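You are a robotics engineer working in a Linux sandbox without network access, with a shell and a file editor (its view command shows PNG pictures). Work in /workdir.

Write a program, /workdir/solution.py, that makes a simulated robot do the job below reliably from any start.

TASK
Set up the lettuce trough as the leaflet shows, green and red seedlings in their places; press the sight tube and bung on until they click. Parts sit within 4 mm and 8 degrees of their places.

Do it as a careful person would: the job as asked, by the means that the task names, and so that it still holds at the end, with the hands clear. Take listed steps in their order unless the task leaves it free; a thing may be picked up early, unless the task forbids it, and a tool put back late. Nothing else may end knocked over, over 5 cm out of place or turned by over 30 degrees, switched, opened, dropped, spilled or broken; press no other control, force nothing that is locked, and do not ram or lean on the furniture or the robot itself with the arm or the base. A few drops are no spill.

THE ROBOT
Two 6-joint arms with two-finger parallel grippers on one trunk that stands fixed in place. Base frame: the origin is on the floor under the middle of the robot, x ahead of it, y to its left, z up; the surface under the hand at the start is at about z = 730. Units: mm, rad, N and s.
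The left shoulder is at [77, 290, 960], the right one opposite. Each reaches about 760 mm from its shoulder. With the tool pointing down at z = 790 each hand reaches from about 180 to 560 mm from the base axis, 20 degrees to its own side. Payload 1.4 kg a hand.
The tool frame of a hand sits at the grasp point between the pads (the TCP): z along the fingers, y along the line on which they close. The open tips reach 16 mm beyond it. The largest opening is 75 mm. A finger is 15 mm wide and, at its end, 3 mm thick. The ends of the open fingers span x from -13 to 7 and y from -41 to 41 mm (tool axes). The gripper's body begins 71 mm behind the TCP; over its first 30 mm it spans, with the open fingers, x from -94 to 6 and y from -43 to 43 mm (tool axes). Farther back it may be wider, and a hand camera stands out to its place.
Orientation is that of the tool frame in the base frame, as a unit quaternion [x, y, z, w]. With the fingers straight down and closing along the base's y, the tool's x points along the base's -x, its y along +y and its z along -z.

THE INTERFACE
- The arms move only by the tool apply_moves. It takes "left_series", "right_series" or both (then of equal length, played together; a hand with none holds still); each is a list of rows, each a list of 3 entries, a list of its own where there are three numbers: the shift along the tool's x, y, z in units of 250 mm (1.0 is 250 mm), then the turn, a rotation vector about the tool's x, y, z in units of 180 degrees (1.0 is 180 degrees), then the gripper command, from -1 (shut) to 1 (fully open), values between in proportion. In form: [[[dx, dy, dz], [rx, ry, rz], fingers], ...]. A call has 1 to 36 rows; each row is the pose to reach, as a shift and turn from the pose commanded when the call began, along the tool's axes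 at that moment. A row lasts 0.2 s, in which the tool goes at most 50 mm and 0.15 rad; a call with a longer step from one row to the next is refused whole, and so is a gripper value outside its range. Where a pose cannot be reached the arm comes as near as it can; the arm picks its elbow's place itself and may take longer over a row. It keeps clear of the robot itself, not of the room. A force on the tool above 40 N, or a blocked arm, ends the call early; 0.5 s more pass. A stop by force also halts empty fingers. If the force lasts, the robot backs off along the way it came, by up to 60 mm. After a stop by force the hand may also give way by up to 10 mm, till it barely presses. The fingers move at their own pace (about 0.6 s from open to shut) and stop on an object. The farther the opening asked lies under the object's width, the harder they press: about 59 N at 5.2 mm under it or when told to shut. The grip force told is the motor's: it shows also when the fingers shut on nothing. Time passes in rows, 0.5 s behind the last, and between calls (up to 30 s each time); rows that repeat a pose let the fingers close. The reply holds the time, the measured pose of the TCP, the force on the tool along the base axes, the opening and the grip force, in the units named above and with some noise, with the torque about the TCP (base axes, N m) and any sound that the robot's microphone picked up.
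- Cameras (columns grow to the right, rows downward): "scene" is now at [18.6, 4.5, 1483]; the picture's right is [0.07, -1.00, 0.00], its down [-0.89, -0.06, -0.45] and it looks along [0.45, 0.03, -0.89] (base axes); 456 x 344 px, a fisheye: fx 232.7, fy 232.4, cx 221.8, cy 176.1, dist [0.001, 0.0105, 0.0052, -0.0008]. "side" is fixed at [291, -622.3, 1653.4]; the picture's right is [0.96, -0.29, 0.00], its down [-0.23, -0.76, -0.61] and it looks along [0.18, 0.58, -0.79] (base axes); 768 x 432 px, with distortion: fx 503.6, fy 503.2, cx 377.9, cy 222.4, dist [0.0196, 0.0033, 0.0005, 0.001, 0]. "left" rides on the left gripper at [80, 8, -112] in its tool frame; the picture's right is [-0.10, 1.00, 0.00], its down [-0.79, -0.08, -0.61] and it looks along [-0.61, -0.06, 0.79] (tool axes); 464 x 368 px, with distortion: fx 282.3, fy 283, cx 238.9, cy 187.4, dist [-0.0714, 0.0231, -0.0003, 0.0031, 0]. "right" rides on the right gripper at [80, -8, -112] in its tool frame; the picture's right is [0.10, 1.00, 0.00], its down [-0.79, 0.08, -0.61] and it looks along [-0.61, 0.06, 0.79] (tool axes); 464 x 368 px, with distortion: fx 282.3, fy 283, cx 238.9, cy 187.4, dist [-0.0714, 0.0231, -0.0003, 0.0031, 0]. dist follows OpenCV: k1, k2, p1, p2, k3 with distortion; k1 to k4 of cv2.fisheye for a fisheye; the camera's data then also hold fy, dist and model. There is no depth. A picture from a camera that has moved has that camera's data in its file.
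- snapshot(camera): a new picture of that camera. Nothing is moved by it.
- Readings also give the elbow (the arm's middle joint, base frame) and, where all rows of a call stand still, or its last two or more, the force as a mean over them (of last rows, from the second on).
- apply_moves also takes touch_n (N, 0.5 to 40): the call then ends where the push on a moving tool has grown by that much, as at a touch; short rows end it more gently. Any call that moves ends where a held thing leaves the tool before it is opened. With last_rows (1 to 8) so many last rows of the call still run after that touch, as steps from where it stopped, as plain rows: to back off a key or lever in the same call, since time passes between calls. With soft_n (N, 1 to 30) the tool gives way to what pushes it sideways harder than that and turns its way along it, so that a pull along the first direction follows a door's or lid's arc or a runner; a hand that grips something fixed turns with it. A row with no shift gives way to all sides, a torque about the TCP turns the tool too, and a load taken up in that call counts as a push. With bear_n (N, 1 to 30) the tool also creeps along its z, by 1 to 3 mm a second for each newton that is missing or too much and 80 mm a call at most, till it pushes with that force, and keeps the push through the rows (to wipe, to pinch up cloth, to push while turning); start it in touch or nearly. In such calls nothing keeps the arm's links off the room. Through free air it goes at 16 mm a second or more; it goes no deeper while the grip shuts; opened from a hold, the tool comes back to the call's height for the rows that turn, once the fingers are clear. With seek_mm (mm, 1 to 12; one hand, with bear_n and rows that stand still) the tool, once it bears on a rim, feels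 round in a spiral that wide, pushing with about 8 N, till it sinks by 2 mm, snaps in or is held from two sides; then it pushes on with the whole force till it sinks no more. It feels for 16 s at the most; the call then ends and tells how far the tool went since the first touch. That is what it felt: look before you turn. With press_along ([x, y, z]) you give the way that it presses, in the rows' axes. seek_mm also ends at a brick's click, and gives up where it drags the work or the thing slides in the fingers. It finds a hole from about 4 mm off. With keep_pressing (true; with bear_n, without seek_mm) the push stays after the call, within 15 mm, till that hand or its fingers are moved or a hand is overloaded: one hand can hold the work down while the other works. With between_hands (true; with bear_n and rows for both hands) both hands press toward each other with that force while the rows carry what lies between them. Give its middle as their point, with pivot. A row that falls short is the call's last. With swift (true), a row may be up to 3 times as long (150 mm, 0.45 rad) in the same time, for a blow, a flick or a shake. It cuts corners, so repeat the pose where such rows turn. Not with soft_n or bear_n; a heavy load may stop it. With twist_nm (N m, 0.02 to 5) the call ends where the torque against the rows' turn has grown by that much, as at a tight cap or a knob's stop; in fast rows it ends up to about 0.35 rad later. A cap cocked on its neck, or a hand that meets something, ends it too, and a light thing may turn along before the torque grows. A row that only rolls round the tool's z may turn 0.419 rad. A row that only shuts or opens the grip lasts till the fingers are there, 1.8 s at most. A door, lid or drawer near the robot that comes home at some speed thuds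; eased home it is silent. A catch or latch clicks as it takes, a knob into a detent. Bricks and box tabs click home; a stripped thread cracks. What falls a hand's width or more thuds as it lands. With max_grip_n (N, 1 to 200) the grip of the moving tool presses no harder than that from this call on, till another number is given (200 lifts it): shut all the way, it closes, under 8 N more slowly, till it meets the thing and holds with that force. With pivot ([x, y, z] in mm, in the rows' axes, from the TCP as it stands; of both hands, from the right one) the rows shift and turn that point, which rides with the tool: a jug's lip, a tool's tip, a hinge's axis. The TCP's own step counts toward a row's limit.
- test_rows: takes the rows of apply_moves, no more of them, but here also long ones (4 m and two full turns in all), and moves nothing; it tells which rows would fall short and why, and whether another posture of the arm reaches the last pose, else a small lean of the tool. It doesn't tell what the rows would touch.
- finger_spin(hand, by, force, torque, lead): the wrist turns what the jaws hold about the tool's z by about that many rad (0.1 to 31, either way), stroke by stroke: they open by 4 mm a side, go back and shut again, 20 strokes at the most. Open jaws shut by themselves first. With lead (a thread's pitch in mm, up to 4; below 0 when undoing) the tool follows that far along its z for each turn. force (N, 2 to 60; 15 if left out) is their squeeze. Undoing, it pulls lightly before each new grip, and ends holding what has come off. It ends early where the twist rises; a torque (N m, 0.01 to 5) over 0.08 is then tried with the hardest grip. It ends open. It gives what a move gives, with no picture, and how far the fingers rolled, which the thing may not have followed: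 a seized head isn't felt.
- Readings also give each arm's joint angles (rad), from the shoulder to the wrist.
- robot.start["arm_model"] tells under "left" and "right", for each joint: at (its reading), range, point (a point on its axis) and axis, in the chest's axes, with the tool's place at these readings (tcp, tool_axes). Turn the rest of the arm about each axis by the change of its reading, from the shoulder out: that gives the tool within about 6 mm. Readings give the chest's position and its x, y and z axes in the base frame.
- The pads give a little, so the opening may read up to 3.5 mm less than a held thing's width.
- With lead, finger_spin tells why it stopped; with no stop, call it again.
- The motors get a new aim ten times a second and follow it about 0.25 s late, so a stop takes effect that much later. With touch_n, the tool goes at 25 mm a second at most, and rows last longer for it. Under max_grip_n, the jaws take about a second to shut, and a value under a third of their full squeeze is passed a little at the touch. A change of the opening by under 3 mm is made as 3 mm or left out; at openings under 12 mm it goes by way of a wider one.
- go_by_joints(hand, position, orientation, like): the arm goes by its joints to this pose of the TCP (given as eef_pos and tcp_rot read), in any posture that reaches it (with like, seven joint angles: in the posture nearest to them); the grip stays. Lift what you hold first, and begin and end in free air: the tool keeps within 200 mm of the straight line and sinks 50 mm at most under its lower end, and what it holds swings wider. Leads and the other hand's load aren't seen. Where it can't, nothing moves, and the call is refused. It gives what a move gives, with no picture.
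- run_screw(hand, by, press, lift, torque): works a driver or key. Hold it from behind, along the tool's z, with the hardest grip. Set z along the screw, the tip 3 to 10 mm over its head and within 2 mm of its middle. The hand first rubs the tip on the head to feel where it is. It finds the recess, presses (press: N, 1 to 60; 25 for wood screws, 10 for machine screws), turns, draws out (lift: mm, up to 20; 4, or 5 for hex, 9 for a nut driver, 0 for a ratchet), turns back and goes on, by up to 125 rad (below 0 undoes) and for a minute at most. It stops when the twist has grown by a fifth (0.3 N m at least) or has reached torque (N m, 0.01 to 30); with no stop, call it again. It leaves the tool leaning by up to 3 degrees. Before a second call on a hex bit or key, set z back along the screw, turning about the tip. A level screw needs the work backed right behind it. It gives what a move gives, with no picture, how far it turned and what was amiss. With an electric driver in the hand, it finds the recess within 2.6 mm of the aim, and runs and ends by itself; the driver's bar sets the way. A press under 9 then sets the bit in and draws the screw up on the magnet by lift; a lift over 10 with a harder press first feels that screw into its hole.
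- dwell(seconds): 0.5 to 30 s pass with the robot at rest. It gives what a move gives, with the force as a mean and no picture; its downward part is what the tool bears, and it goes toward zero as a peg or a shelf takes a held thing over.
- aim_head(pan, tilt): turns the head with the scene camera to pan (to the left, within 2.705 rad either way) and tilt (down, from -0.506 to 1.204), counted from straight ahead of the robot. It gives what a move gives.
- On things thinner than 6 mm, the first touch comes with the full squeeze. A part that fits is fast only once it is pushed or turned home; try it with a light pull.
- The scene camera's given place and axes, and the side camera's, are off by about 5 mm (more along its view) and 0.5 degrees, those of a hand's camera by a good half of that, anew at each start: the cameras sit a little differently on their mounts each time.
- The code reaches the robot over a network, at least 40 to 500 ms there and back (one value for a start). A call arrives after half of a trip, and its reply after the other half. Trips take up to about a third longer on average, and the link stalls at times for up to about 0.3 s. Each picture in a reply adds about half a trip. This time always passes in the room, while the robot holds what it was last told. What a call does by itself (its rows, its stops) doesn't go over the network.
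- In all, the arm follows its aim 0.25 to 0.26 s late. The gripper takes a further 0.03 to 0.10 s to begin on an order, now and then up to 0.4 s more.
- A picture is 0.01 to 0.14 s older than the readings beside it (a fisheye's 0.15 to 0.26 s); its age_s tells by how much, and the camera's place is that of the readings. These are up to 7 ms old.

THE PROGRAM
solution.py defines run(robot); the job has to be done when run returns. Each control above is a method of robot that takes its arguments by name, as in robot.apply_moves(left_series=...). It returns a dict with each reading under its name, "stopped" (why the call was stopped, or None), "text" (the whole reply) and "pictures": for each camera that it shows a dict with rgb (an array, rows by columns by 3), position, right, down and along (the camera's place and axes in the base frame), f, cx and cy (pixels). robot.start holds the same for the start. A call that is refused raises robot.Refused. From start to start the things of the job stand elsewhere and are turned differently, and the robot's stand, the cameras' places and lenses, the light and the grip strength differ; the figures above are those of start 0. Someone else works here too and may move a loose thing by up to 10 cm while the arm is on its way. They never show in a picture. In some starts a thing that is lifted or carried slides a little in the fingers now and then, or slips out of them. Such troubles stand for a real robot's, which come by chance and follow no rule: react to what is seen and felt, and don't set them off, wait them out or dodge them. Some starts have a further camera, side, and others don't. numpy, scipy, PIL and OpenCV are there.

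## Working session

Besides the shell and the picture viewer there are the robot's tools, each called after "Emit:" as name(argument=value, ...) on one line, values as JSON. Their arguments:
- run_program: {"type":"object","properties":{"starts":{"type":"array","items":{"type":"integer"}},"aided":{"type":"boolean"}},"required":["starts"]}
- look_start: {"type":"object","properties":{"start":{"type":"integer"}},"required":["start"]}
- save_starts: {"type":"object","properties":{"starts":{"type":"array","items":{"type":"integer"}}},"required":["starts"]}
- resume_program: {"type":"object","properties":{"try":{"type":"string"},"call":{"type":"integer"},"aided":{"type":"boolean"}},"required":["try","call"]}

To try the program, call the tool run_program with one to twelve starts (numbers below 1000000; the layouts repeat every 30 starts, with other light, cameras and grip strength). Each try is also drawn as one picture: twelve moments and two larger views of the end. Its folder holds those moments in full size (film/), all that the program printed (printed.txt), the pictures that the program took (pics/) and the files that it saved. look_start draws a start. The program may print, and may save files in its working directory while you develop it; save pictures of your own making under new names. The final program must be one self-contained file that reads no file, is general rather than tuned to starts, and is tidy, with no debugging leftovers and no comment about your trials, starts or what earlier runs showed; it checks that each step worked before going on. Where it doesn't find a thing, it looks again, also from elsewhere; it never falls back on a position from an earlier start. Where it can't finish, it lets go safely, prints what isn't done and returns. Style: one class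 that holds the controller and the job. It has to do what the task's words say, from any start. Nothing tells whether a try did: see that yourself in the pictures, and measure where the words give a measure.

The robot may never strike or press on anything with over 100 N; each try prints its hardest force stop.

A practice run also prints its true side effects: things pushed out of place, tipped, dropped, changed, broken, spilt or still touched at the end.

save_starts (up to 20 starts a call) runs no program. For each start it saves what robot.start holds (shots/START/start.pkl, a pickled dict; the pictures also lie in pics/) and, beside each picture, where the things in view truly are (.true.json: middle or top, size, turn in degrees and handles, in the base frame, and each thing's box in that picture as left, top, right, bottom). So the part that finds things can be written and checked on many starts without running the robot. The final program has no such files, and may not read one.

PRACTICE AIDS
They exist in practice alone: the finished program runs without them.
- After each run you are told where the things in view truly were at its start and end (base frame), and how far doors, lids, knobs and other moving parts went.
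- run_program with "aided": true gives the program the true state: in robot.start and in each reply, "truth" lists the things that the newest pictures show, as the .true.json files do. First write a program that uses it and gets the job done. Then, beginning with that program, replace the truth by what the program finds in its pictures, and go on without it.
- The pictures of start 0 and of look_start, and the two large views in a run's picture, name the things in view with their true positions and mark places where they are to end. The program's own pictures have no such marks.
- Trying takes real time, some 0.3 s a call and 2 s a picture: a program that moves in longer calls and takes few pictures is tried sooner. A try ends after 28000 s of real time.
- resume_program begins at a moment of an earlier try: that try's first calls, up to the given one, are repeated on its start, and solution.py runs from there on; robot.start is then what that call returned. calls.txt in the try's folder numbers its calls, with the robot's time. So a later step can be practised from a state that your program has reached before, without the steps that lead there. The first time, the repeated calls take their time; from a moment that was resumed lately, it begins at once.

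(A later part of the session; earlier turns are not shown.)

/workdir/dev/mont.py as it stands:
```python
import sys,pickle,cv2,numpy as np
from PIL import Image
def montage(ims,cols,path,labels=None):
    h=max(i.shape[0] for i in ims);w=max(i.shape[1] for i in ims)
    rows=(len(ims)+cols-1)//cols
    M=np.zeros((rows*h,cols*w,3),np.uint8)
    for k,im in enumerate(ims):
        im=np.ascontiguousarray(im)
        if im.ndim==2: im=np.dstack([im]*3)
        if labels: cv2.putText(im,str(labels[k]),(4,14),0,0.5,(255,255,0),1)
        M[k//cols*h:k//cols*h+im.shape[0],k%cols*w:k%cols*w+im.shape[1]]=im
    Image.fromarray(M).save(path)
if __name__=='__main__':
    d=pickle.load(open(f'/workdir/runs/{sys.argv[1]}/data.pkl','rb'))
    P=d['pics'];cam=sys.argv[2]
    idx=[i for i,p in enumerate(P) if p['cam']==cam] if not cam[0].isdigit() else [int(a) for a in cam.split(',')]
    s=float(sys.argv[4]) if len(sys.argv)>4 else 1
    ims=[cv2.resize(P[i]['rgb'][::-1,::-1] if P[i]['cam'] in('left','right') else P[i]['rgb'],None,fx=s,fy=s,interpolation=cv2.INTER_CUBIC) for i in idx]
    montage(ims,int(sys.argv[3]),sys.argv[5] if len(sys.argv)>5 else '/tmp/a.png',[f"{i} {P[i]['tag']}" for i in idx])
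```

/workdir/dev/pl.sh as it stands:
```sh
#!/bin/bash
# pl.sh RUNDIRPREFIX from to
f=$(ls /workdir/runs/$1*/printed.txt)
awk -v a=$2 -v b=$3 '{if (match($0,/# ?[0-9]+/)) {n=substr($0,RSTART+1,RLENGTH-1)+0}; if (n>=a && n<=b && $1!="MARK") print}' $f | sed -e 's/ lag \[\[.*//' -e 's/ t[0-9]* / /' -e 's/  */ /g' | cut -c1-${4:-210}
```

```bash
cd /workdir/dev; cat src/35_look.py src/40_move.py
```

```text
    def family(self, thing):
        """The thing and all that rides on it."""
        riders = [other for other in self.things if other.parent is thing and not other.lost]
        return [thing] + [member for rider in riders for member in self.family(rider)]

    def evidence(self, parts, thing):
        """How many edge points of a thing and its riders were looked for, and the share that was found."""
        parts = [part for part in parts if part.body in self.family(thing)]
        count = sum(len(part.matched) for part in parts)
        return count, sum(part.match * len(part.matched) for part in parts) / max(count, 1)

    def refit(self, view, thing, needed):
        """Looks for a thing near where it should be; keeps the result only if that share of its outline fits."""
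        saved = self.state.copy(), self.spread.copy()
        if thing.parent.side:
            self.loosen(thing, [3, 0.5, 3, 0.02, 0.15, 0.03], inverse(thing.base))
        elif thing.parent is self.table:
            self.loosen(thing, [6, 6, 0, 0, 0, 0.03 if thing.form.rims else 0])
        else:
            self.loosen(thing, [3, 3, 3, 0.02, 0.02, 0.02])
        parts = self.align(view, self.family(thing))
        count, match = self.evidence(parts, thing)
        if count < 8 or match < needed:
            self.state, self.spread = saved
            return False
        view.parts = [part for part in view.parts if part.body not in self.family(thing)] + parts
        return True

    def look(self, camera):
        """Takes a picture and corrects all estimates; a thing that it shows to be gone is marked as lost."""
        view, arm = self.take(camera), camera.parent
        bodies = self.known()
        if arm and arm.width > 70:
            bodies += arm.fingers
        saved = self.state.copy(), self.spread.copy()
        view.parts = self.align(view, bodies)
        self.learn_light(view)
        doubtful = [part for part in view.parts if part.body.kind not in ("mat", "finger") and self.doubts(view, part.body)]
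        if doubtful:
            self.state, self.spread = saved
            aside = [member for part in doubtful for member in self.family(part.body)]
            view.parts = [part for part in view.parts if part.body in aside]
            view.parts += self.align(view, [body for body in bodies if body not in aside])
        for part in doubtful:
            thing = part.body
            count, match = self.evidence(view.parts, thing)
            if not thing.seated and self.doubts(view, thing) and not self.refit(view, thing, max(match + 0.15, 0.6)):
                fits = np.nan_to_num(self.colour_match(view, thing.form, part.edges, self.place(thing))[0])
                if np.mean(part.matched | (fits > 0.4)) < 0.4 and match < 0.35 and count >= (60 if thing.form.rims else 20):
                    thing.lost, thing.sought = True, False
        for part in view.parts:
            if part.body.kind == "seedling" and part.match > 0.7:
                self.read_leaves(view, part.body)
        return view

    def doubts(self, view, thing):
        count, match = self.evidence(view.parts, thing)
        return count >= 10 and match < 0.55

    def shown(self, view, thing):
        """Whether the picture shows the thing where it is thought to be."""
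        count, match = self.evidence(view.parts, thing)
        return count >= 8 and match >= 0.55

    def leaf_colours(self, view, seedling):
        """How well each colour fits where a seedling's leaves should be; nothing if they are out of sight."""
        points = carry(self.place(seedling), lattice((-5, 0, 5), (-5, 0, 5), (56, 61, 66)))
        points = points[self.in_sight(view, points, self.screens(view), [seedling])]
        if len(points) < 12 or view.camera.mat_tone is None:
            return {}
        return {colour: likeness(self.tones(view, points), leaf).mean() for colour, leaf in LEAVES.items()}

    def read_leaves(self, view, seedling):
        for colour, fit in self.leaf_colours(view, seedling).items():
            seedling.votes[colour] += fit

    def is_free(self, kind, place):
        """Whether a part could stand here, given where the others are."""
        for thing in self.things:
            if not thing.lost and thing is not self.mat:
                x, y, z = carry(inverse(self.place(thing)), place[:3, 3])
                if thing.form.rims:
                    gap = np.hypot(max(abs(x) - 80, 0), max(abs(y) - 150, 0))
                else:
                    gap = np.hypot(x, y) - PARTS[thing.kind].radius
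                if abs(z) < 30 and gap < PARTS[kind].radius - 4:
                    return False
        return True

    def spot(self, view):
        """Searches a picture for everything that is lost."""
        for thing in (self.mat, self.trough, self.lid):
            if thing.lost and view.camera is self.head:
                z = self.place(self.table)[2, 3]
                starts = [pose(point, rot([0, 0, angle])) for point in lattice((330, 450, 570, 690), (-120, 0, 120), [z])
                          for angle in np.radians(np.arange(-30, 31, 3))]
                for score, place in self.sweep(view, thing.kind, starts, 60, 5)[:3]:
                    if thing.lost and score > 0.45:
                        self.adopt(view, thing, place)
        if self.mat.lost or self.trough.lost:
            return
        self.learn_light(view)
        cells = lattice(range(320, 780, 40), range(-560, 580, 40), [self.place(self.table)[2, 3]])
        cells = cells[framed(view.picture, carry(inverse(self.place(view.camera)), cells + [0, 0, 20]), -10)]
        for kind in ("seedling", "cup", "bung", "float", "tube"):
            missing = [thing for thing in self.all_of(kind) if thing.lost]
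            for score, place in self.sweep(view, kind, map(pose, cells), 21, 2) if missing else []:
                if missing and score > 0.5 and self.is_free(kind, place):
                    missing.sort(key=lambda thing: apart(self.place(thing), place)[0])
                    if self.adopt(view, missing[0], place):
                        missing.pop(0)

    def adopt(self, view, thing, place):
        """Takes a lost thing to stand at this place if its outline bears that out."""
        before = thing.parent, self.place(thing)
        self.assume(thing, self.table, raised(place, self.place(self.table)[2, 3] - place[2, 3]), [0] * 6)
        thing.lost, thing.votes = False, dict.fromkeys(LEAVES, 0.0)
        if not self.refit(view, thing, 0.7):
            self.assume(thing, *before, [0] * 6)
            thing.lost = True
        elif thing.kind == "seedling":
            self.read_leaves(view, thing)
        return not thing.lost

    # ---- Moving

    def note(self, reply):
        self.reading = reply
        self.snapped |= any(line.startswith("heard") and ("snap" in line or "click" in line)
                            for line in reply["text"].splitlines())
        for arm in (self.left, self.right):
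            axes = Rotation.from_quat(reply[arm.side + "_tcp_rot"]).as_matrix()
            rough = np.array(reply[arm.side + "_joint angles"])[JOINTS]
            arm.joints = backward(arm, pose(reply[arm.side + "_eef_pos"], axes), rough)[0]
            arm.width = reply[arm.side + "_gripper_width"]

    def send(self, arm, commands, **options):
        """Runs through commanded tool poses, one a row where the steps allow. False if the call was stopped."""
        poses = []
        for start, end in zip([arm.command] + commands, commands):
            distance, angle = apart(start, end)
            count = 1 + int(max(distance / 48, angle / 0.145))
            poses += [between(start, end, (k + 1) / count) for k in range(count)]
        while poses:
            steps = [inverse(arm.command) @ place for place in poses[:36]]
            rows = [[(step[:3, 3] / 250).tolist(), (rotvec(step[:3, :3]) / np.pi).tolist(),
                     2 * arm.opening / WIDEST - 1] for step in steps]
            self.note(self.robot.apply_moves(**{arm.side + "_series": rows}, **options))
            if self.reading["stopped"]:
                arm.command = forward(arm, arm.joints)[0]
                return False
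            arm.command, poses = poses[len(steps) - 1], poses[36:]
        return True

    def joints_for(self, arm, place, near):
        """The readings at which the hand truly is at this place, or None where it doesn't reach."""
        goal = inverse(self.foot(arm)) @ place @ inverse(nudge(self.state[arm.tool_errors]))
        true, miss = backward(arm, goal, near)
        joints = true - (self.joint_terms(arm, near, np.zeros(6)) * self.state[arm.joint_errors]).sum(0)
        joints = true - (self.joint_terms(arm, joints, np.zeros(6)) * self.state[arm.joint_errors]).sum(0)
        inside = (joints > arm.lowest + 0.05).all() and (joints < arm.highest - 0.05).all()
        return joints if miss < 0.5 and inside and joints[2] > STRAIGHTEST_ELBOW else None

    def within_reach(self, arm, place, near):
        """This place, drawn toward the shoulder as far as it takes to reach it, and the joints for it."""
        inward = pose(4 * unit((arm.points[1] - place[:3, 3]) * [1, 1, 0]))
        for _ in range(40):
            joints = self.joints_for(arm, place, near)
            if joints is not None:
                return place, joints
            place = inward @ place
        raise RuntimeError(f"the {arm.side} hand can't reach {place[:3, 3].round()}")

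    def follow(self, arm, path, push=None, **options):
        """Moves through joint readings. The commands lead by what friction takes, and ease off at the end.

        A push (N) is a force that the hand keeps up on the way; without one, the lags are learnt from the result.
        """
        anchor, lead, stroke, idle, commands = arm.joints, np.zeros(6), np.zeros(6), np.zeros(6), []
        middle, half = arm.lag.mean(0), (arm.lag[1] - arm.lag[0]) / 2
        force = np.array([0, 0, PARTS[arm.held.kind].weight if arm.held else 0]) + (0 if push is None else push)
        for joints in path:
            step = np.where(abs(joints - anchor) > 0.002, joints - anchor, 0)
            stroke = np.where((step != 0) & (step * lead <= 0), 0, stroke) + abs(step)
            anchor, lead, idle = anchor + step, np.where(step != 0, np.sign(step), lead), np.where(step != 0, 0, idle + 1)
            tool, points, axes = forward(arm, joints)
            rest = joints + middle + np.cross(axes, carry(tool, FINGERTIP) - points) @ force / STIFFNESS
            commands.append(rest + lead * half)
        arm.way = np.where(lead == 0, arm.way, lead)
        if not self.send(arm, [forward(arm, joints)[0] for joints in commands + commands[-1:] * 2 + [rest]], **options):
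            return False
        if push is None:
            clean, slots = (stroke > 0.9 * RUN_UP) & (idle < 2), ((lead > 0).astype(int), np.arange(6))
            arm.strokes[slots] += clean
            arm.lag[slots] += clean * np.clip(path[-1] - arm.joints, -0.015, 0.015) / np.minimum(arm.strokes[slots] + 3, 12)
        return True

    def settle(self, arm, goal):
        """Comes down on a place exactly: each joint that has to move ends on a stroke too long to stick in."""
        height = np.clip(self.place(arm)[2, 3] - goal[2, 3], 14, 70)
        above = self.within_reach(arm, raised(goal, height), arm.joints)[1]
        end = self.within_reach(arm, goal, arm.joints)[1]
        sinks, backlash = abs(end - above) > 0.004, self.state[arm.joint_errors[3]]
        way = np.sign(np.where(sinks, end - above, end - arm.joints))
        right = ~sinks & (abs(end - arm.way * backlash - arm.joints) < 0.0012)
        end = np.where(right, arm.joints, end - way * backlash)
        start = np.where(right, end, end - way * np.maximum(abs(end - above), RUN_UP))
        path = [(arm.joints + start) / 2, start, start] + list(np.linspace(start, end, 3 + int(height / 14))[1:])
        return self.follow(arm, path)

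    def slide(self, arm, goal, pace=12.0, push=None):
        """Moves the hand straight to a place, by pace (mm) a row."""
        start, path = self.place(arm), [arm.joints]
        count = 1 + int(apart(start, goal)[0] / pace)
        for k in range(count):
            path.append(self.within_reach(arm, between(start, goal, (k + 1) / count), path[-1])[1])
        way = np.where(abs(path[-1] - arm.joints) > 0.004, np.sign(path[-1] - arm.joints), arm.way)
        return self.follow(arm, [joints - way * self.state[arm.joint_errors[3]] for joints in path[1:]], push)

    def obstacles(self, arm, spared=None):
        return [(inverse(self.place(thing)), piece) for thing in self.things
                if not thing.lost and thing is not spared and thing.parent is not arm
                for piece in thing.form.solids if not piece.hollow]

    def clearance(self, obstacles, balls, place):
        """The least gap between balls that ride with the hand and the table or the obstacles."""
        points = carry(place, balls[:, :3])
        gap = (points[:, 2] - balls[:, 3]).min() - self.place(self.table)[2, 3]
        for into, piece in obstacles:
            local = carry(into, points)
            near = np.linalg.norm(local - piece.centre, axis=1) - balls[:, 3] < piece.radius + 25
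            if near.any():
                gaps = (local[near] @ piece.planes[:, :3].T + piece.planes[:, 3]).max(1) - balls[near, 3]
                gap = min(gap, gaps.min())
        return gap

    def travel(self, arm, goal):
        """Goes up, across at the lowest height that is clear of everything, and down to goal."""
        start, obstacles, balls = self.place(arm), self.obstacles(arm), hand_cloud(max(arm.opening, arm.width))
        balls[:, 3] = np.maximum(balls[:, 3], 0)
        if arm.held:
            foot = lattice(np.linspace(-82, 82, 15), np.linspace(-152, 152, 27), [0]) if arm.held is self.lid \
                else lathe((PARTS[arm.held.kind].radius, 0), (6, 0), corners=12)
            balls = np.vstack([balls, np.c_[carry(inverse(start) @ self.place(arm.held), foot), np.zeros(len(foot))]])
        distance, angle = apart(start, goal)
        shares = (1 - np.cos(np.linspace(0, np.pi, 3 + int(max(distance / 26, angle / 0.08))))) / 2
        for level in min(start[2, 3], goal[2, 3]) + np.arange(0, 200, 10):
            ends = [raised(place, max(level - place[2, 3], 0)) for place in (start, goal)]
            if all(self.clearance(obstacles, balls, between(*ends, share)) > 15 for share in shares):
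                break
        places = [between(start, ends[0], share) for share in np.linspace(0, 1, 2 + int(apart(start, ends[0])[0] / 22))[1:]]
        places += [between(*ends, share) for share in shares]
        places += [between(ends[1], goal, share) for share in np.linspace(0, 1, 2 + int(apart(ends[1], goal)[0] / 18))]
        path = [arm.joints]
        for place in places:
            path.append(self.within_reach(arm, place, path[-1])[1])
        return self.follow(arm, path[1:])

    def set_fingers(self, arm, opening, grip=200):
        arm.opening = opening
        return self.send(arm, [arm.command] * 2, max_grip_n=grip)

    def bearing(self, arm, point):
        return np.arctan2(*(point[:2] - arm.points[0, :2])[::-1])

    def viewpoint(self, arm, point, distance, slope, yaw=None):
        """The place of the hand from which its camera sees a point just below the fingertips."""
        axes = hand_axes(self.bearing(arm, point) if yaw is None else yaw, 1.1 - slope)
        return pose(point - axes @ (arm.camera.base[:3, 3] + distance * np.array([-0.45, 0, 0.89])), axes)

    def rest_place(self, arm):
        return pose([260, arm.sign * 450, self.place(self.table)[2, 3] + 240], hand_axes(0, 0))

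    def park(self, arm):
        if apart(self.place(arm), self.rest_place(arm))[0] > 60:
            self.travel(arm, self.rest_place(arm))

    def wake(self):
        """Takes both hands out of the head's view; going by joints also makes their commanded poses known."""
        for arm in (self.left, self.right):
            arm.command = self.rest_place(arm)
            self.note(self.robot.go_by_joints(hand=arm.side, position=arm.command[:3, 3].tolist(),
                                              orientation=Rotation.from_matrix(arm.command[:3, :3]).as_quat().tolist()))
        self.note(self.robot.aim_head(pan=0, tilt=0.95))
```

```bash
cd /workdir/dev; cat src/50_job.py; cat wrap.py ed.py stub.py
```

```text
    # ---- Finding, taking and placing

    def search(self, kind):
        """Looks for the trough, this kind of part and all that is newly lost: with the head, then with the hands."""
        wanted = [thing for thing in self.things if thing.lost and (thing.kind in (kind, "trough") or not thing.sought)]
        if not wanted:
            return
        for arm in (self.left, self.right):
            self.park(arm)
        self.spot(self.look(self.head))
        for ahead, aside in ((30, 300), (130, 270), (-40, 400), (0, 120)):
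            for arm in (self.left, self.right):
                if any(thing.lost for thing in wanted) and not self.trough.lost and not arm.held:
                    arm.opening = WIDEST
                    point = self.place(self.trough)[:3, 3] + [ahead, arm.sign * aside, 0]
                    self.travel(arm, self.viewpoint(arm, point, 340, 0.85))
                    self.spot(self.look(arm.camera))
                    if aside < 200:
                        self.park(arm)
        for thing in wanted:
            thing.sought = True

    def holds(self, arm, kind, place, tilt):
        """Places of the hand that hold a part standing at this place, the most natural first."""
        point = carry(place, [0, 0, PARTS[kind].bite])
        yaws = [heading(place)] if kind == "lid" else self.bearing(arm, point) + TURNS
        return [pose(point - hand_axes(yaw, tilt) @ FINGERTIP, hand_axes(yaw, tilt)) for yaw in yaws]

    def roomiest(self, arm, places, opening, obstacles, lift):
        """Of the places that the hand reaches, also lifted, the one with most room and a bent elbow: (merit, place)."""
        best, balls = (-100, None), hand_cloud(opening)
        for rank, place in enumerate(places):
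            merit = min(self.clearance(obstacles, balls, place), 14) - 0.6 * rank
            if merit > best[0]:
                joints = [self.joints_for(arm, raised(place, up), MID_POSTURE) for up in (0, lift)]
                if joints[0] is not None and joints[1] is not None:
                    merit -= 12 * max(EASY_ELBOW - joints[0][2], 0)
                    best = max(best, (merit, place), key=lambda pair: pair[0])
        return best

    def plan_hold(self, arm, thing, seat):
        """The place of the hand, in the part's frame, that suits both where it stands and its seat."""
        part, obstacles, best = PARTS[thing.kind], self.obstacles(arm, thing), (-12, None)
        for tilt in np.radians(np.arange(20, 61, 3)):
            cost = 6 * tilt + 40 * max(tilt - 0.8, 0)
            merit, hold = self.roomiest(arm, self.holds(arm, thing.kind, self.place(thing), tilt),
                                        min(part.width + 24, WIDEST), obstacles, part.hover)
            if merit - cost > best[0]:
                merit = min(merit, self.roomiest(arm, self.holds(arm, thing.kind, seat, tilt),
                                                 part.width + 10, obstacles, 50)[0])
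                if merit - cost > best[0]:
                    best = merit - cost, inverse(self.place(thing)) @ hold
        return best[1]

    def offset(self, arm, goal):
        """How far the hand is from goal: ahead, sideways and up."""
        return rot([0, 0, -heading(goal)]) @ (self.place(arm)[:3, 3] - goal[:3, 3])

    def close_in(self, arm, thing, hold, cameras):
        """Brings the open fingers round a part, looking on the way. False if it isn't where it was thought to be."""
        part, planned = PARTS[thing.kind], self.place(thing)
        narrow = arm.opening - part.width < 16
        self.travel(arm, raised(planned @ hold, part.hover))
        for ease in np.arange(0, 2, 0.2):
            views = [self.look(camera) for camera in cameras]
            if not any(self.shown(view, thing) for view in views) or apart(planned, self.place(thing))[0] > 15:
                thing.lost, thing.sought = thing.lost or apart(planned, self.place(thing))[0] < 15, False
                self.spot(views[-1])
                return False
            goal = self.place(thing) @ hold
            ahead, aside, up = self.offset(arm, goal)
            if max(abs(ahead) - 3, abs(aside) - 3.5, abs(up) - part.play) < ease:
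                return True
            if not narrow:
                self.settle(arm, goal)
            elif up < 12 or up > 35 and abs(aside) < 1.2 + ease / 2:
                self.slide(arm, goal)
            else:
                self.settle(arm, raised(goal, part.hover))
        return False

    def fetch(self, arm, thing, hold, cameras, colour):
        """Takes a part and lifts it a little. False if it isn't in the hand after that."""
        part = PARTS[thing.kind]
        opening = arm.opening = min(part.width + 24, WIDEST)
        if not self.close_in(arm, thing, hold, cameras) or colour not in (None, self.colour_of(thing)):
            return False
        self.set_fingers(arm, 0, part.grip)
        if not -6 < arm.width - part.width < 4:
            self.set_fingers(arm, opening)
            return False
        hand, place = self.place(arm), self.place(thing)
        aside = (inverse(hand) @ place @ [0, 0, part.bite, 1])[1]
        place = pose(-aside * hand[:3, 1]) @ place
        self.assume(thing, arm, place, [1.2, 0.5, 1.2, 0.012, 0.03, 0.012], inverse(place) @ hand)
        arm.held = thing
        self.slide(arm, raised(hand, 30), 8, np.zeros(3) if thing is self.lid else None)
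        return self.still_held(arm, cameras)

    def still_held(self, arm, cameras):
        thing = arm.held
        for camera in cameras:
            self.look(camera)
        if arm.width > max(PARTS[thing.kind].width - 6, 2) and not thing.lost:
            return True
        self.assume(thing, self.table, self.place(thing), [0] * 6)
        thing.lost, thing.sought, arm.held = True, False, None
        return False

    def hand_for(self, arm, seat, yaw=None):
        """The place of the hand that puts what it holds on seat; a round part is turned so that the hand has that yaw."""
        hold = inverse(self.place(arm.held)) @ self.place(arm)
        return seat @ pose(axes=rot([0, 0, 0 if yaw is None else yaw - heading(seat @ hold)])) @ hold

    def choose_yaw(self, arm, place):
        yaws = self.bearing(arm, place[:3, 3]) + TURNS
        places = [self.hand_for(arm, place, yaw) for yaw in yaws]
        best = self.roomiest(arm, places, arm.width + 10, self.obstacles(arm), 40)[1]
        return heading(places[0] if best is None else best)

    def seat_place(self, seat, height=0.0):
        return self.place(seat.parent) @ pose(seat.spot + [0, 0, height])

    def misfit(self, thing, seat):
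        """How far a part's foot is beside and above its seat, and how much it leans."""
        there = inverse(self.seat_place(seat)) @ self.place(thing)
        return np.hypot(*there[:2, 3]), there[2, 3], lean(there)

    def rub_in(self, arm, seat, yaw):
        """Spirals the held part in on its seat under a light push, so that it drops in where it fits."""
        height, path = self.misfit(arm.held, seat)[1] - 1, [arm.joints]
        for share in np.linspace(0, 1, 33):
            reach, angle = 5.5 * min(0.5 + 8 * share, 1.1 * (1 - share)), 8 * np.pi * share
            place = self.seat_place(seat, height) @ pose([reach * np.cos(angle), reach * np.sin(angle), 0])
            path.append(self.within_reach(arm, self.hand_for(arm, place, yaw), path[-1])[1])
        self.follow(arm, path[1:], np.array([0, 0, -2.0]))

    def lower(self, arm, seat, yaw, cameras):
        """Lines the held part up and lowers it into its opening. False if it doesn't get in, or fell."""
        part, last, tries = PARTS[seat.kind], None, 0
        for _ in range(14):
            if not self.still_held(arm, cameras) or self.trough.lost:
                return False
            beside, above, _ = self.misfit(arm.held, seat)
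            # A part that is let go above its seat is held so that the fingertips stay clear of the opening.
            bite = carry(inverse(self.place(arm.held)) @ self.place(arm), FINGERTIP)[2]
            release = part.release and part.release + part.bite - bite
            if beside < 5 and -5 < above - release < part.drop:
                return True
            inside = beside < 5 and above < part.entry - 3.5
            if last == "down" and not (inside and part.release) and above < part.entry + 4:
                last = "rub"
                self.rub_in(arm, seat, yaw)
            elif inside and (last, seat.kind) != ("rub", "lid") or last in (None, "over") and \
                    beside < part.tolerance + 0.3 * tries and above < part.entry + 16:
                last, tries = "down", 0
                self.slide(arm, self.hand_for(arm, self.seat_place(seat, release), yaw), 7, np.zeros(3))
            else:
                last, tries = "over", tries + 1
                self.settle(arm, self.hand_for(arm, self.seat_place(seat, part.entry + 7), yaw))
        return False

    def press_home(self, arm):
        """Pushes the held part straight down, harder and harder, till it clicks."""
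        joints, force, self.snapped = arm.joints, 0, False
        tool, points, axes = forward(arm, joints)
        give = np.cross(axes, carry(tool, FINGERTIP) - points) @ [0, 0, -1] / STIFFNESS
        for forces in PRESSES:
            force = forces[-1] * self.send(arm, [forward(arm, joints + give * force)[0] for force in forces])
            if self.snapped or not force:
                break
        if force:
            self.send(arm, [forward(arm, joints + give * force)[0] for force in np.linspace(force, 0, 6)[1:]])
        return self.snapped

    def let_go(self, arm, parent, place, sigmas):
        """Opens the fingers and lifts the hand clear; the part is then expected at this place, riding on parent."""
        thing, part, arm.held = arm.held, PARTS[arm.held.kind], None
        self.set_fingers(arm, min(arm.width + 14, WIDEST), part.grip)
        self.assume(thing, parent, place, sigmas)
        self.slide(arm, raised(self.place(arm), part.height - part.bite + 18))
        arm.opening = min(part.width + 30, WIDEST)

    def put_back(self, arm, place, cameras):
        """Stands the held part on the table where it came from."""
        yaw = None if arm.held is self.lid else self.choose_yaw(arm, place)
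        self.travel(arm, self.hand_for(arm, raised(place, 25), yaw))
        if self.still_held(arm, cameras):
            self.slide(arm, self.hand_for(arm, raised(place, -3), yaw), 7, np.zeros(3))
            self.let_go(arm, self.table, place, [3, 3, 0, 0, 0, 0.02])

    # ---- The job

    def colour_of(self, thing):
        return max(thing.votes, key=thing.votes.get)

    def choose_part(self, seat):
        """A loose part for this seat, with an arm and a hold for it; the parts nearest to the robot come first."""
        loose = [thing for thing in self.all_of(seat.kind) if not thing.lost and not thing.seated]
        loose.sort(key=lambda thing: (seat.colour not in (None, self.colour_of(thing)),
                                      self.misfit(thing, seat)[0] > 30, np.hypot(*self.place(thing)[:2, 3])))
        for thing in loose:
            for arm in [self.left, self.right] if self.place(thing)[1, 3] > -100 else [self.right, self.left]:
                hold = self.plan_hold(arm, thing, self.seat_place(seat, PARTS[seat.kind].release))
                if hold is not None:
                    return thing, arm, hold
        return None, None, None

    def sits_well(self, thing, seat, cameras):
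        """Looks whether a part that was let go is in its seat. Of a planted seedling only the leaves show."""
        if seat.colour:
            thing.form = self.shapes["planted"]
        views = [self.look(camera) for camera in cameras]
        if seat.colour:
            return self.leaf_colours(views[0], thing).get(seat.colour, 1) > 0.15
        beside, above, tilt = self.misfit(thing, seat)
        return not thing.lost and max(beside, abs(above)) < 5 and tilt < 0.13

    def install(self, seat):
        """One attempt at a step of the leaflet."""
        thing, arm, hold = self.choose_part(seat)
        if thing is None:
            return
        part, other, cameras = PARTS[seat.kind], self.left if arm is self.right else self.right, [arm.camera]
        if thing is self.lid:
            other.opening, cameras = WIDEST, [other.camera, arm.camera]
            corner = carry(self.place(self.trough), [20, other.sign * 110, 70])
            self.travel(other, self.viewpoint(other, corner, 280, 0.6, -0.7 * other.sign))
        else:
            self.park(other)
        origin = self.place(thing)
        if not self.fetch(arm, thing, hold, cameras, seat.colour):
            return
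        for _ in range(3):
            if self.trough.lost:
                self.search("trough")
            yaw = None if thing is self.lid else self.choose_yaw(arm, self.seat_place(seat, part.release))
            self.travel(arm, self.hand_for(arm, self.seat_place(seat, max(part.entry + 12, 30)), yaw))
            if self.lower(arm, seat, yaw, cameras) and (seat.kind not in ("bung", "tube") or self.press_home(arm)):
                sigmas = [0.7, 0.7, 1, 0.004, 0.004, 0.004] if thing is self.lid else [1, 1, 1, 0.02, 0.02, 0]
                self.let_go(arm, seat.parent, self.seat_place(seat), sigmas)
                if self.sits_well(thing, seat, cameras):
                    seat.thing, thing.seated = thing, True
                elif seat.colour:
                    thing.form, thing.lost, thing.sought = self.shapes["seedling"], True, False
            if not arm.held:
                return
        self.put_back(arm, origin, cameras)

    def run(self):
        self.wake()
        for seat in self.seats:
            for _ in range(5):
                if seat.thing is None:
                    self.search(seat.kind)
                    self.install(seat)
            if seat.thing is None:
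                print("not done:", seat.kind)
                break
        for arm in (self.left, self.right):
            self.park(arm)
"""development wrapper: logging, overlays, truth comparison"""
import sys,time,pickle,os,traceback
import sol
from sol import *
from PIL import Image
np.set_printoptions(precision=1,suppress=True,linewidth=200)
NAMES={'lettuce trough':'trough','level float':'float','trough lid':'lid','net cup':'cup','sight tube':'tube','filler bung':'bung'}
class Spy:
    def __init__(s,robot,log): s._r=robot;s._log=log;s.start=robot.start;s.Refused=robot.Refused;s.n=0;s.truth=None
    def __getattr__(s,name):
        f=getattr(s._r,name)
        def g(**kw):
            r=f(**kw);s.n+=1;s._log.append((name,kw,r))
            if 'truth' in r: s.truth=r['truth']
            if name!='snapshot':
                t=[l for l in r['text'].split('\n') if not l.startswith(('left','right','chest','head','time','stops so','truth'))]
                if t: print('   #',s.n,'TEXT',t)
            return r
        return g
def overlay(j,v,sc=1.5):
    im=cv2.resize(v.picture['rgb'],None,fx=sc,fy=sc,interpolation=cv2.INTER_CUBIC)
    for p in getattr(v,'parts',[]):
        px,n=j.draw(v,j.place(p.body),p.edges)
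        for u,m in zip(px,p.matched):
            if np.abs(u).max()<2000: cv2.circle(im,tuple((((u+.5)*sc-.5)*16).astype(int)),13,(255,255,0) if m else (255,0,255),-1,cv2.LINE_AA,4)
    return im if v.camera.name=='scene' else im[::-1,::-1]
class Mixin:
    quiet=False
    def setup(s):
        os.makedirs('ov',exist_ok=True);s.t0=time.time()
    def say(s,*a): print('#%d t%.0f'%(s.robot.n,s.reading['time']),*a)
    def look(s,camera):
        b0=s.place(camera);before=[t for t in s.things if t.lost]
        v=super().look(camera);b1=s.place(camera)
        Image.fromarray(overlay(s,v)).save('ov/%03d.jpg'%s.robot.n,quality=88)
        s.say('look',camera.name,'jump',(b1-b0)[:3,3],'%.1f'%np.degrees(apart(b0,b1)[1]),' '.join(f'{p.body.kind[:4]}{len(p.matched)}:{p.match:.2f}' for p in v.parts if p.match<.8 or p.body.parent.side),*['LOST '+t.kind for t in s.things if t.lost and all(t is not b for b in before)],s.compare(v))
        return v
    def compare(s,v):
        T=s.robot.truth
        if not T: return ''
        T=T['things'] if isinstance(T,dict) else T
        tr=[t for t in T if t['name']=='lettuce trough']
        if tr: s.ref=pose(np.array(tr[0]['centre'])-[0,0,34],rot([0,0,np.radians(tr[0]['yaw']+90)]))
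        if not hasattr(s,'ref') or s.trough.lost: return ''
        out=''
        for th in s.things:
            if th.parent is s.table and th is not getattr(s,'focus',None) or th.lost or th.parent is not s.table and not th.parent.side and th is not getattr(s,'focus',None): continue
            c=carry(inverse(s.place(s.trough))@s.place(th),[0,0,{'cup':22.5}.get(th.kind,PARTS[th.kind].height/2)])
            m=[(carry(inverse(s.ref),t['centre']),t) for t in T if NAMES.get(t['name'],'seedling' if 'seedling' in t['name'] else '')==th.kind]
            if m:
                b,t=min(m,key=lambda a:np.linalg.norm(a[0]-c));out+=f' | {th.kind} true {b} tilt {t["tilt"]} err {c-b} lean {np.degrees(lean(s.place(th))):.1f}'
        return out
    def adopt(s,view,thing,place):
        r=super().adopt(view,thing,place);s.say('adopt',thing.kind,place[:3,3],r);return r
    def settle(s,arm,goal,*a,**k):
        r=super().settle(arm,goal,*a,**k);s.say('settle',arm.side,'off',s.offset(arm,goal),'ang %.1f'%np.degrees(apart(s.place(arm),goal)[1]),'lag',(arm.lag*1000).round().astype(int).tolist());return r
    def slide(s,arm,goal,*a,**k):
        r=super().slide(arm,goal,*a,**k);s.say('slide',arm.side,'off',s.offset(arm,goal),'F',s.reading[arm.side+'_wrist_force'],'w',arm.width);return r
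    def travel(s,arm,goal,*a,**k):
        r=super().travel(arm,goal,*a,**k);s.say('travel',arm.side,goal[:3,3],'off',s.offset(arm,goal),'w',arm.width);return r
    def set_fingers(s,arm,*a,**k):
        r=super().set_fingers(arm,*a,**k);s.say('fingers',a,'w',arm.width,'f',s.reading[arm.side+'_grasp_force']);return r
    def plan_hold(s,arm,thing,*a,**k):
        s.focus=thing;h=super().plan_hold(arm,thing,*a,**k)
        if h is None: s.say('PLAN',thing.kind,None)
        else: M=s.place(thing)@h;s.say('PLAN',thing.kind,s.place(thing)[:3,3],'yaw %.0f tilt %.0f room %.0f'%(np.degrees(heading(M)),180-np.degrees(lean(M)),s.clearance(s.obstacles(arm,thing),hand_cloud(min(75,PARTS[thing.kind].width+24)),M)),'real %.0f'%(time.time()-s.t0))
        return h
    def misfit(s,thing,seat):
        r=super().misfit(thing,seat)
        if getattr(s,'mute',0): return r
        there=inverse(s.seat_place(seat))@s.place(thing);s.say('misfit',thing.kind,there[:3,3],'lean %.1f'%np.degrees(r[2]),'yaw %.1f'%np.degrees(heading(there)) if thing.kind=='lid' else '');return r
    def leaf_colours(s,view,t):
        r=super().leaf_colours(view,t)
        if t.form is s.shapes['planted']: s.say('leaves',{k:round(float(v),2) for k,v in r.items()})
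        return r
    def choose_part(s,seat):
        s.mute=True;r=super().choose_part(seat);s.mute=False;return r
    def rub_in(s,*a):
        s.mute=True;super().rub_in(*a);s.mute=False;s.say('rubbed')
    def install(s,seat):
        k=[i for i,x in enumerate(s.seats) if x is seat][0];s.say('==== STEP',k,seat.kind,seat.colour,seat.spot);mark(s,'s%02d_%03d'%(k,s.robot.n))
        super().install(seat);s.say('==== END',k,'OK' if seat.thing else 'FAILED')
    def store(s,name='state.pkl'):
        d={k:v for k,v in vars(s).items() if k!='robot'};pickle.dump(d,open(name,'wb'))
class Job(Mixin,TroughJob): pass
def launch(robot,script,state=None):
    log=[];spy=Spy(robot,log)
    if state:
        j=Job.__new__(Job);vars(j).update(pickle.load(open(state,'rb')));j.robot=spy;spy.n=j.calls
    else: j=Job(spy)
    j.setup()
    try: script(j)
    except Exception: traceback.print_exc(file=sys.stdout)
    pickle.dump(dict(start=dict(robot.start),log=log),open('log.pkl','wb'))
    print('real %.0f sim %.0f calls %d'%(time.time()-j.t0,j.reading['time'],spy.n))
def mark(j,name):
    j.calls=j.robot.n;j.store(name+'.pkl');print('MARK',name,'call',j.calls)
import glob
def sub(a,b,count=1):
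    fs=[f for f in glob.glob('/workdir/dev/src/*.py') if a in open(f).read()]
    assert len(fs)==1,(len(fs),a[:80])
    s=open(fs[0]).read();assert count is None or s.count(a)==count,(s.count(a),a[:80])
    open(fs[0],'w').write(s.replace(a,b))
def method(name,text):
    """replace a whole method (or add after the marker)"""
    import re
    for f in glob.glob('/workdir/dev/src/*.py'):
        s=open(f).read();m=re.search(r'^    def %s\(.*?(?=^    def |^    # ----|^def |\Z)'%name,s,re.S|re.M)
        if m: open(f,'w').write(s[:m.start()]+(text.strip('\n')+'\n\n' if text else '')+s[m.end():]);return
    raise KeyError(name)
def build():
    src=''.join(open(f).read() for f in sorted(glob.glob('/workdir/dev/src/*.py')))
    open('/workdir/dev/sol.py','w').write(src);compile(src,'sol','exec')
import sys
sys.path.insert(0,'/workdir/dev')
from wrap import *
def run(robot): launch(robot,lambda j:j.run())
```

```bash
cd /workdir/dev; ./pl.sh 025_start2 215 245 260; echo; python3 ov.py 025_start2 220-236; cat ov.py
```

```text
#215 look right jump [ 0.2 -0. -0.2] 0.2 seed37:0.65 | seedling true [ -21. -386. 69.] tilt 0 err [-1.5 -0.5 0.6] lean 0.8
#216 travel right [541.3 -11.1 883. ] off [-0.5 0.9 -2. ] w 29.6
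#217 look right jump [-0.1 -0.2 1.2] 0.0 seed34:0.85 | seedling true [ 43. -48. 131.] tilt 0 err [2.3 1.4 3.6] lean 2.8
#217 misfit seedling [ 2.1 2.8 55.8] lean 2.8 
#218 slide right off [-0.2 -0.8 1.5] F [-0.2, -0.4, 0.0] w 29.6
#219 look right jump [-0.2 0.1 0.4] 0.1 seed9:0.33 | seedling true [ 43. -50. 96.] tilt 2 err [1.8 1.1 3.3] lean 0.2
#219 misfit seedling [ 0.4 -0.8 20.5] lean 0.2 
#220 fingers (43.6, 6) w 43.7 f 0.0
#221 slide right off [ 0.5 -0. 1.9] F [0.5, -0.7, 0.0] w 43.7
#222 look right jump [ 0.1 -0.1 0.1] 0.2 | seedling true [ 43. -50. 79.] tilt 0 err [ 1.6 1.9 -0.2] lean 0.0
#222 leaves {'red': 0.61, 'green': 0.0}
#222 ==== END 11 OK
#222 ==== STEP 12 seedling red [-44. 30. -21.]
#222 PLAN seedling [ 555.9 -197.6 739.8] yaw 12 tilt 26 room 33 real 543
#223 travel right [ 554.8 -197.8 847.9] off [ 0.5 1.2 -1.1] w 55.9
#224 look right jump [-0.4 1. 1.3] 0.2 | seedling true [ 58. -235. 38.] tilt 0 err [-0.2 -0.3 0.5] lean 0.0
#225 settle right off [1.4 1.3 0.5] ang 0.1
#226 look right jump [-0.2 0.8 0.3] 0.1 | seedling true [ 58. -235. 38.] tilt 0 err [-0.2 -0.2 0.5] lean 0.0
#227 fingers (0, 6) w 27.0 f 3.7
#228 slide right off [-1.6 1.7 -1.9] F [1.5, 0.0, -1.0] w 27.4
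#229 look right jump [ 0. -0.2 -0.2] 0.3 seed38:0.42 | seedling true [ 56. -234. 66.] tilt 1 err [-0.3 0.6 0.3] lean 0.5
#230 travel right [454.4 67.3 885.1] off [1.5 0.2 0.3] w 27.4
#231 look right jump [ 0.2 0.2 -0.4] 0.3 trou29:0.41 seed27:0.67 | seedling true [-44. 30. 133.] tilt 1 err [4.6 4.9 0.3] lean 5.6
#231 misfit seedling [ 6.9 8. 54.5] lean 5.6 
#232 settle right off [-0.3 -0.3 -5.2] ang 0.3
#233 look right jump [ 0.2 -0.1 0. ] 0.0 seed29:0.48 trou36:0.36 | seedling true [-49. 24. 123.] tilt 6 err [ 5.5 5. -0.4] lean 0.3
#233 misfit seedling [ 0.1 -0.8 43.7] lean 0.3 
#234 slide right off [11.6 -0.4 8.2] F [-0.7, 0.3, 0.7] w 27.4
#235 look right jump [0.1 0.5 0.1] 0.2 cup31:0.26 trou37:0.35 seed7:0.57 | seedling true [-41. 32. 103.] tilt 23 err [ 6.5 6.1 -0.9] lean 3.3
#235 misfit seedling [10.9 9.9 23.3] lean 3.3 
#236 rubbed
#237 look right jump [-0.3 0.3 0.1] 0.1 cup31:0.39 trou38:0.32 seed9:0.56 | seedling true [-43. 32. 105.] tilt 20 err [ 6. 4.1 -1.1] lean 2.0
#237 misfit seedling [ 8. 7.1 25.1] lean 2.0 
#238 settle right off [ 0.3 0.6 -4.2] ang 0.4
#239 look right jump [-1.2 0.4 0.4] 0.2 cup27:0.33 seed29:0.48 trou36:0.28 | seedling true [-51. 26. 125.] tilt 21 err [ 5.5 4.6 -1.2] lean 0.5
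#239 misfit seedling [-2. 0.8 44.9] lean 0.5 
#240 slide right off [10.8 0.6 10.4] F [2.1, 1.1, 0.6] w 27.4
#241 look right jump [0.3 0.2 0.5] 0.2 cup31:0.35 trou37:0.35 seed9:0.56 | seedling true [-42. 33. 107.] tilt 34 err [ 6.9 5.2 -2.3] lean 2.8
#241 misfit seedling [10.1 9.8 25.9] lean 2.8 
#242 rubbed
#243 look right jump [-0.1 0.2 -0.3] 0.1 cup31:0.45 trou38:0.26 seed9:0.22 | seedling true [-44. 31. 109.] tilt 32 err [ 6.1 4.8 -2.6] lean 1.8
#243 misfit seedling [ 6.9 6.9 27.5] lean 1.8 
#244 settle right off [ 0.1 1.3 -2.7] ang 0.3
#245 look right jump [-1.1 0.7 -0.2] 0.3 seed29:0.17 trou35:0.31 | seedling true [-52. 27. 127.] tilt 33 err [ 5.8 4.5 -2.2] lean 0.5
#245 misfit seedling [-2.6 1.7 45.9] lean 0.4 

import sys,glob,numpy as np
from PIL import Image
from mont import montage
run=glob.glob(f'/workdir/runs/{sys.argv[1]}*')[0]
fs=sorted(glob.glob(run+'/ov/*.jpg'));a=sys.argv[2]
if '-' in a: lo,hi=map(int,a.split('-'));fs=[f for f in fs if lo<=int(f[-7:-4])<=hi]
else: fs=[f for f in fs if int(f[-7:-4]) in list(map(int,a.split(',')))]
fs=fs[:12];cols=2 if len(fs)<=4 else 3 if len(fs)<=9 else 4;sc={2:1,3:.8,4:.62}[cols]
ims=[Image.open(f) for f in fs];ims=[np.array(i.resize((int(i.width*sc),int(i.height*sc)),Image.LANCZOS)) for i in ims]
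montage(ims,cols,'/tmp/a.png',[f[-7:-4] for f in fs])
```

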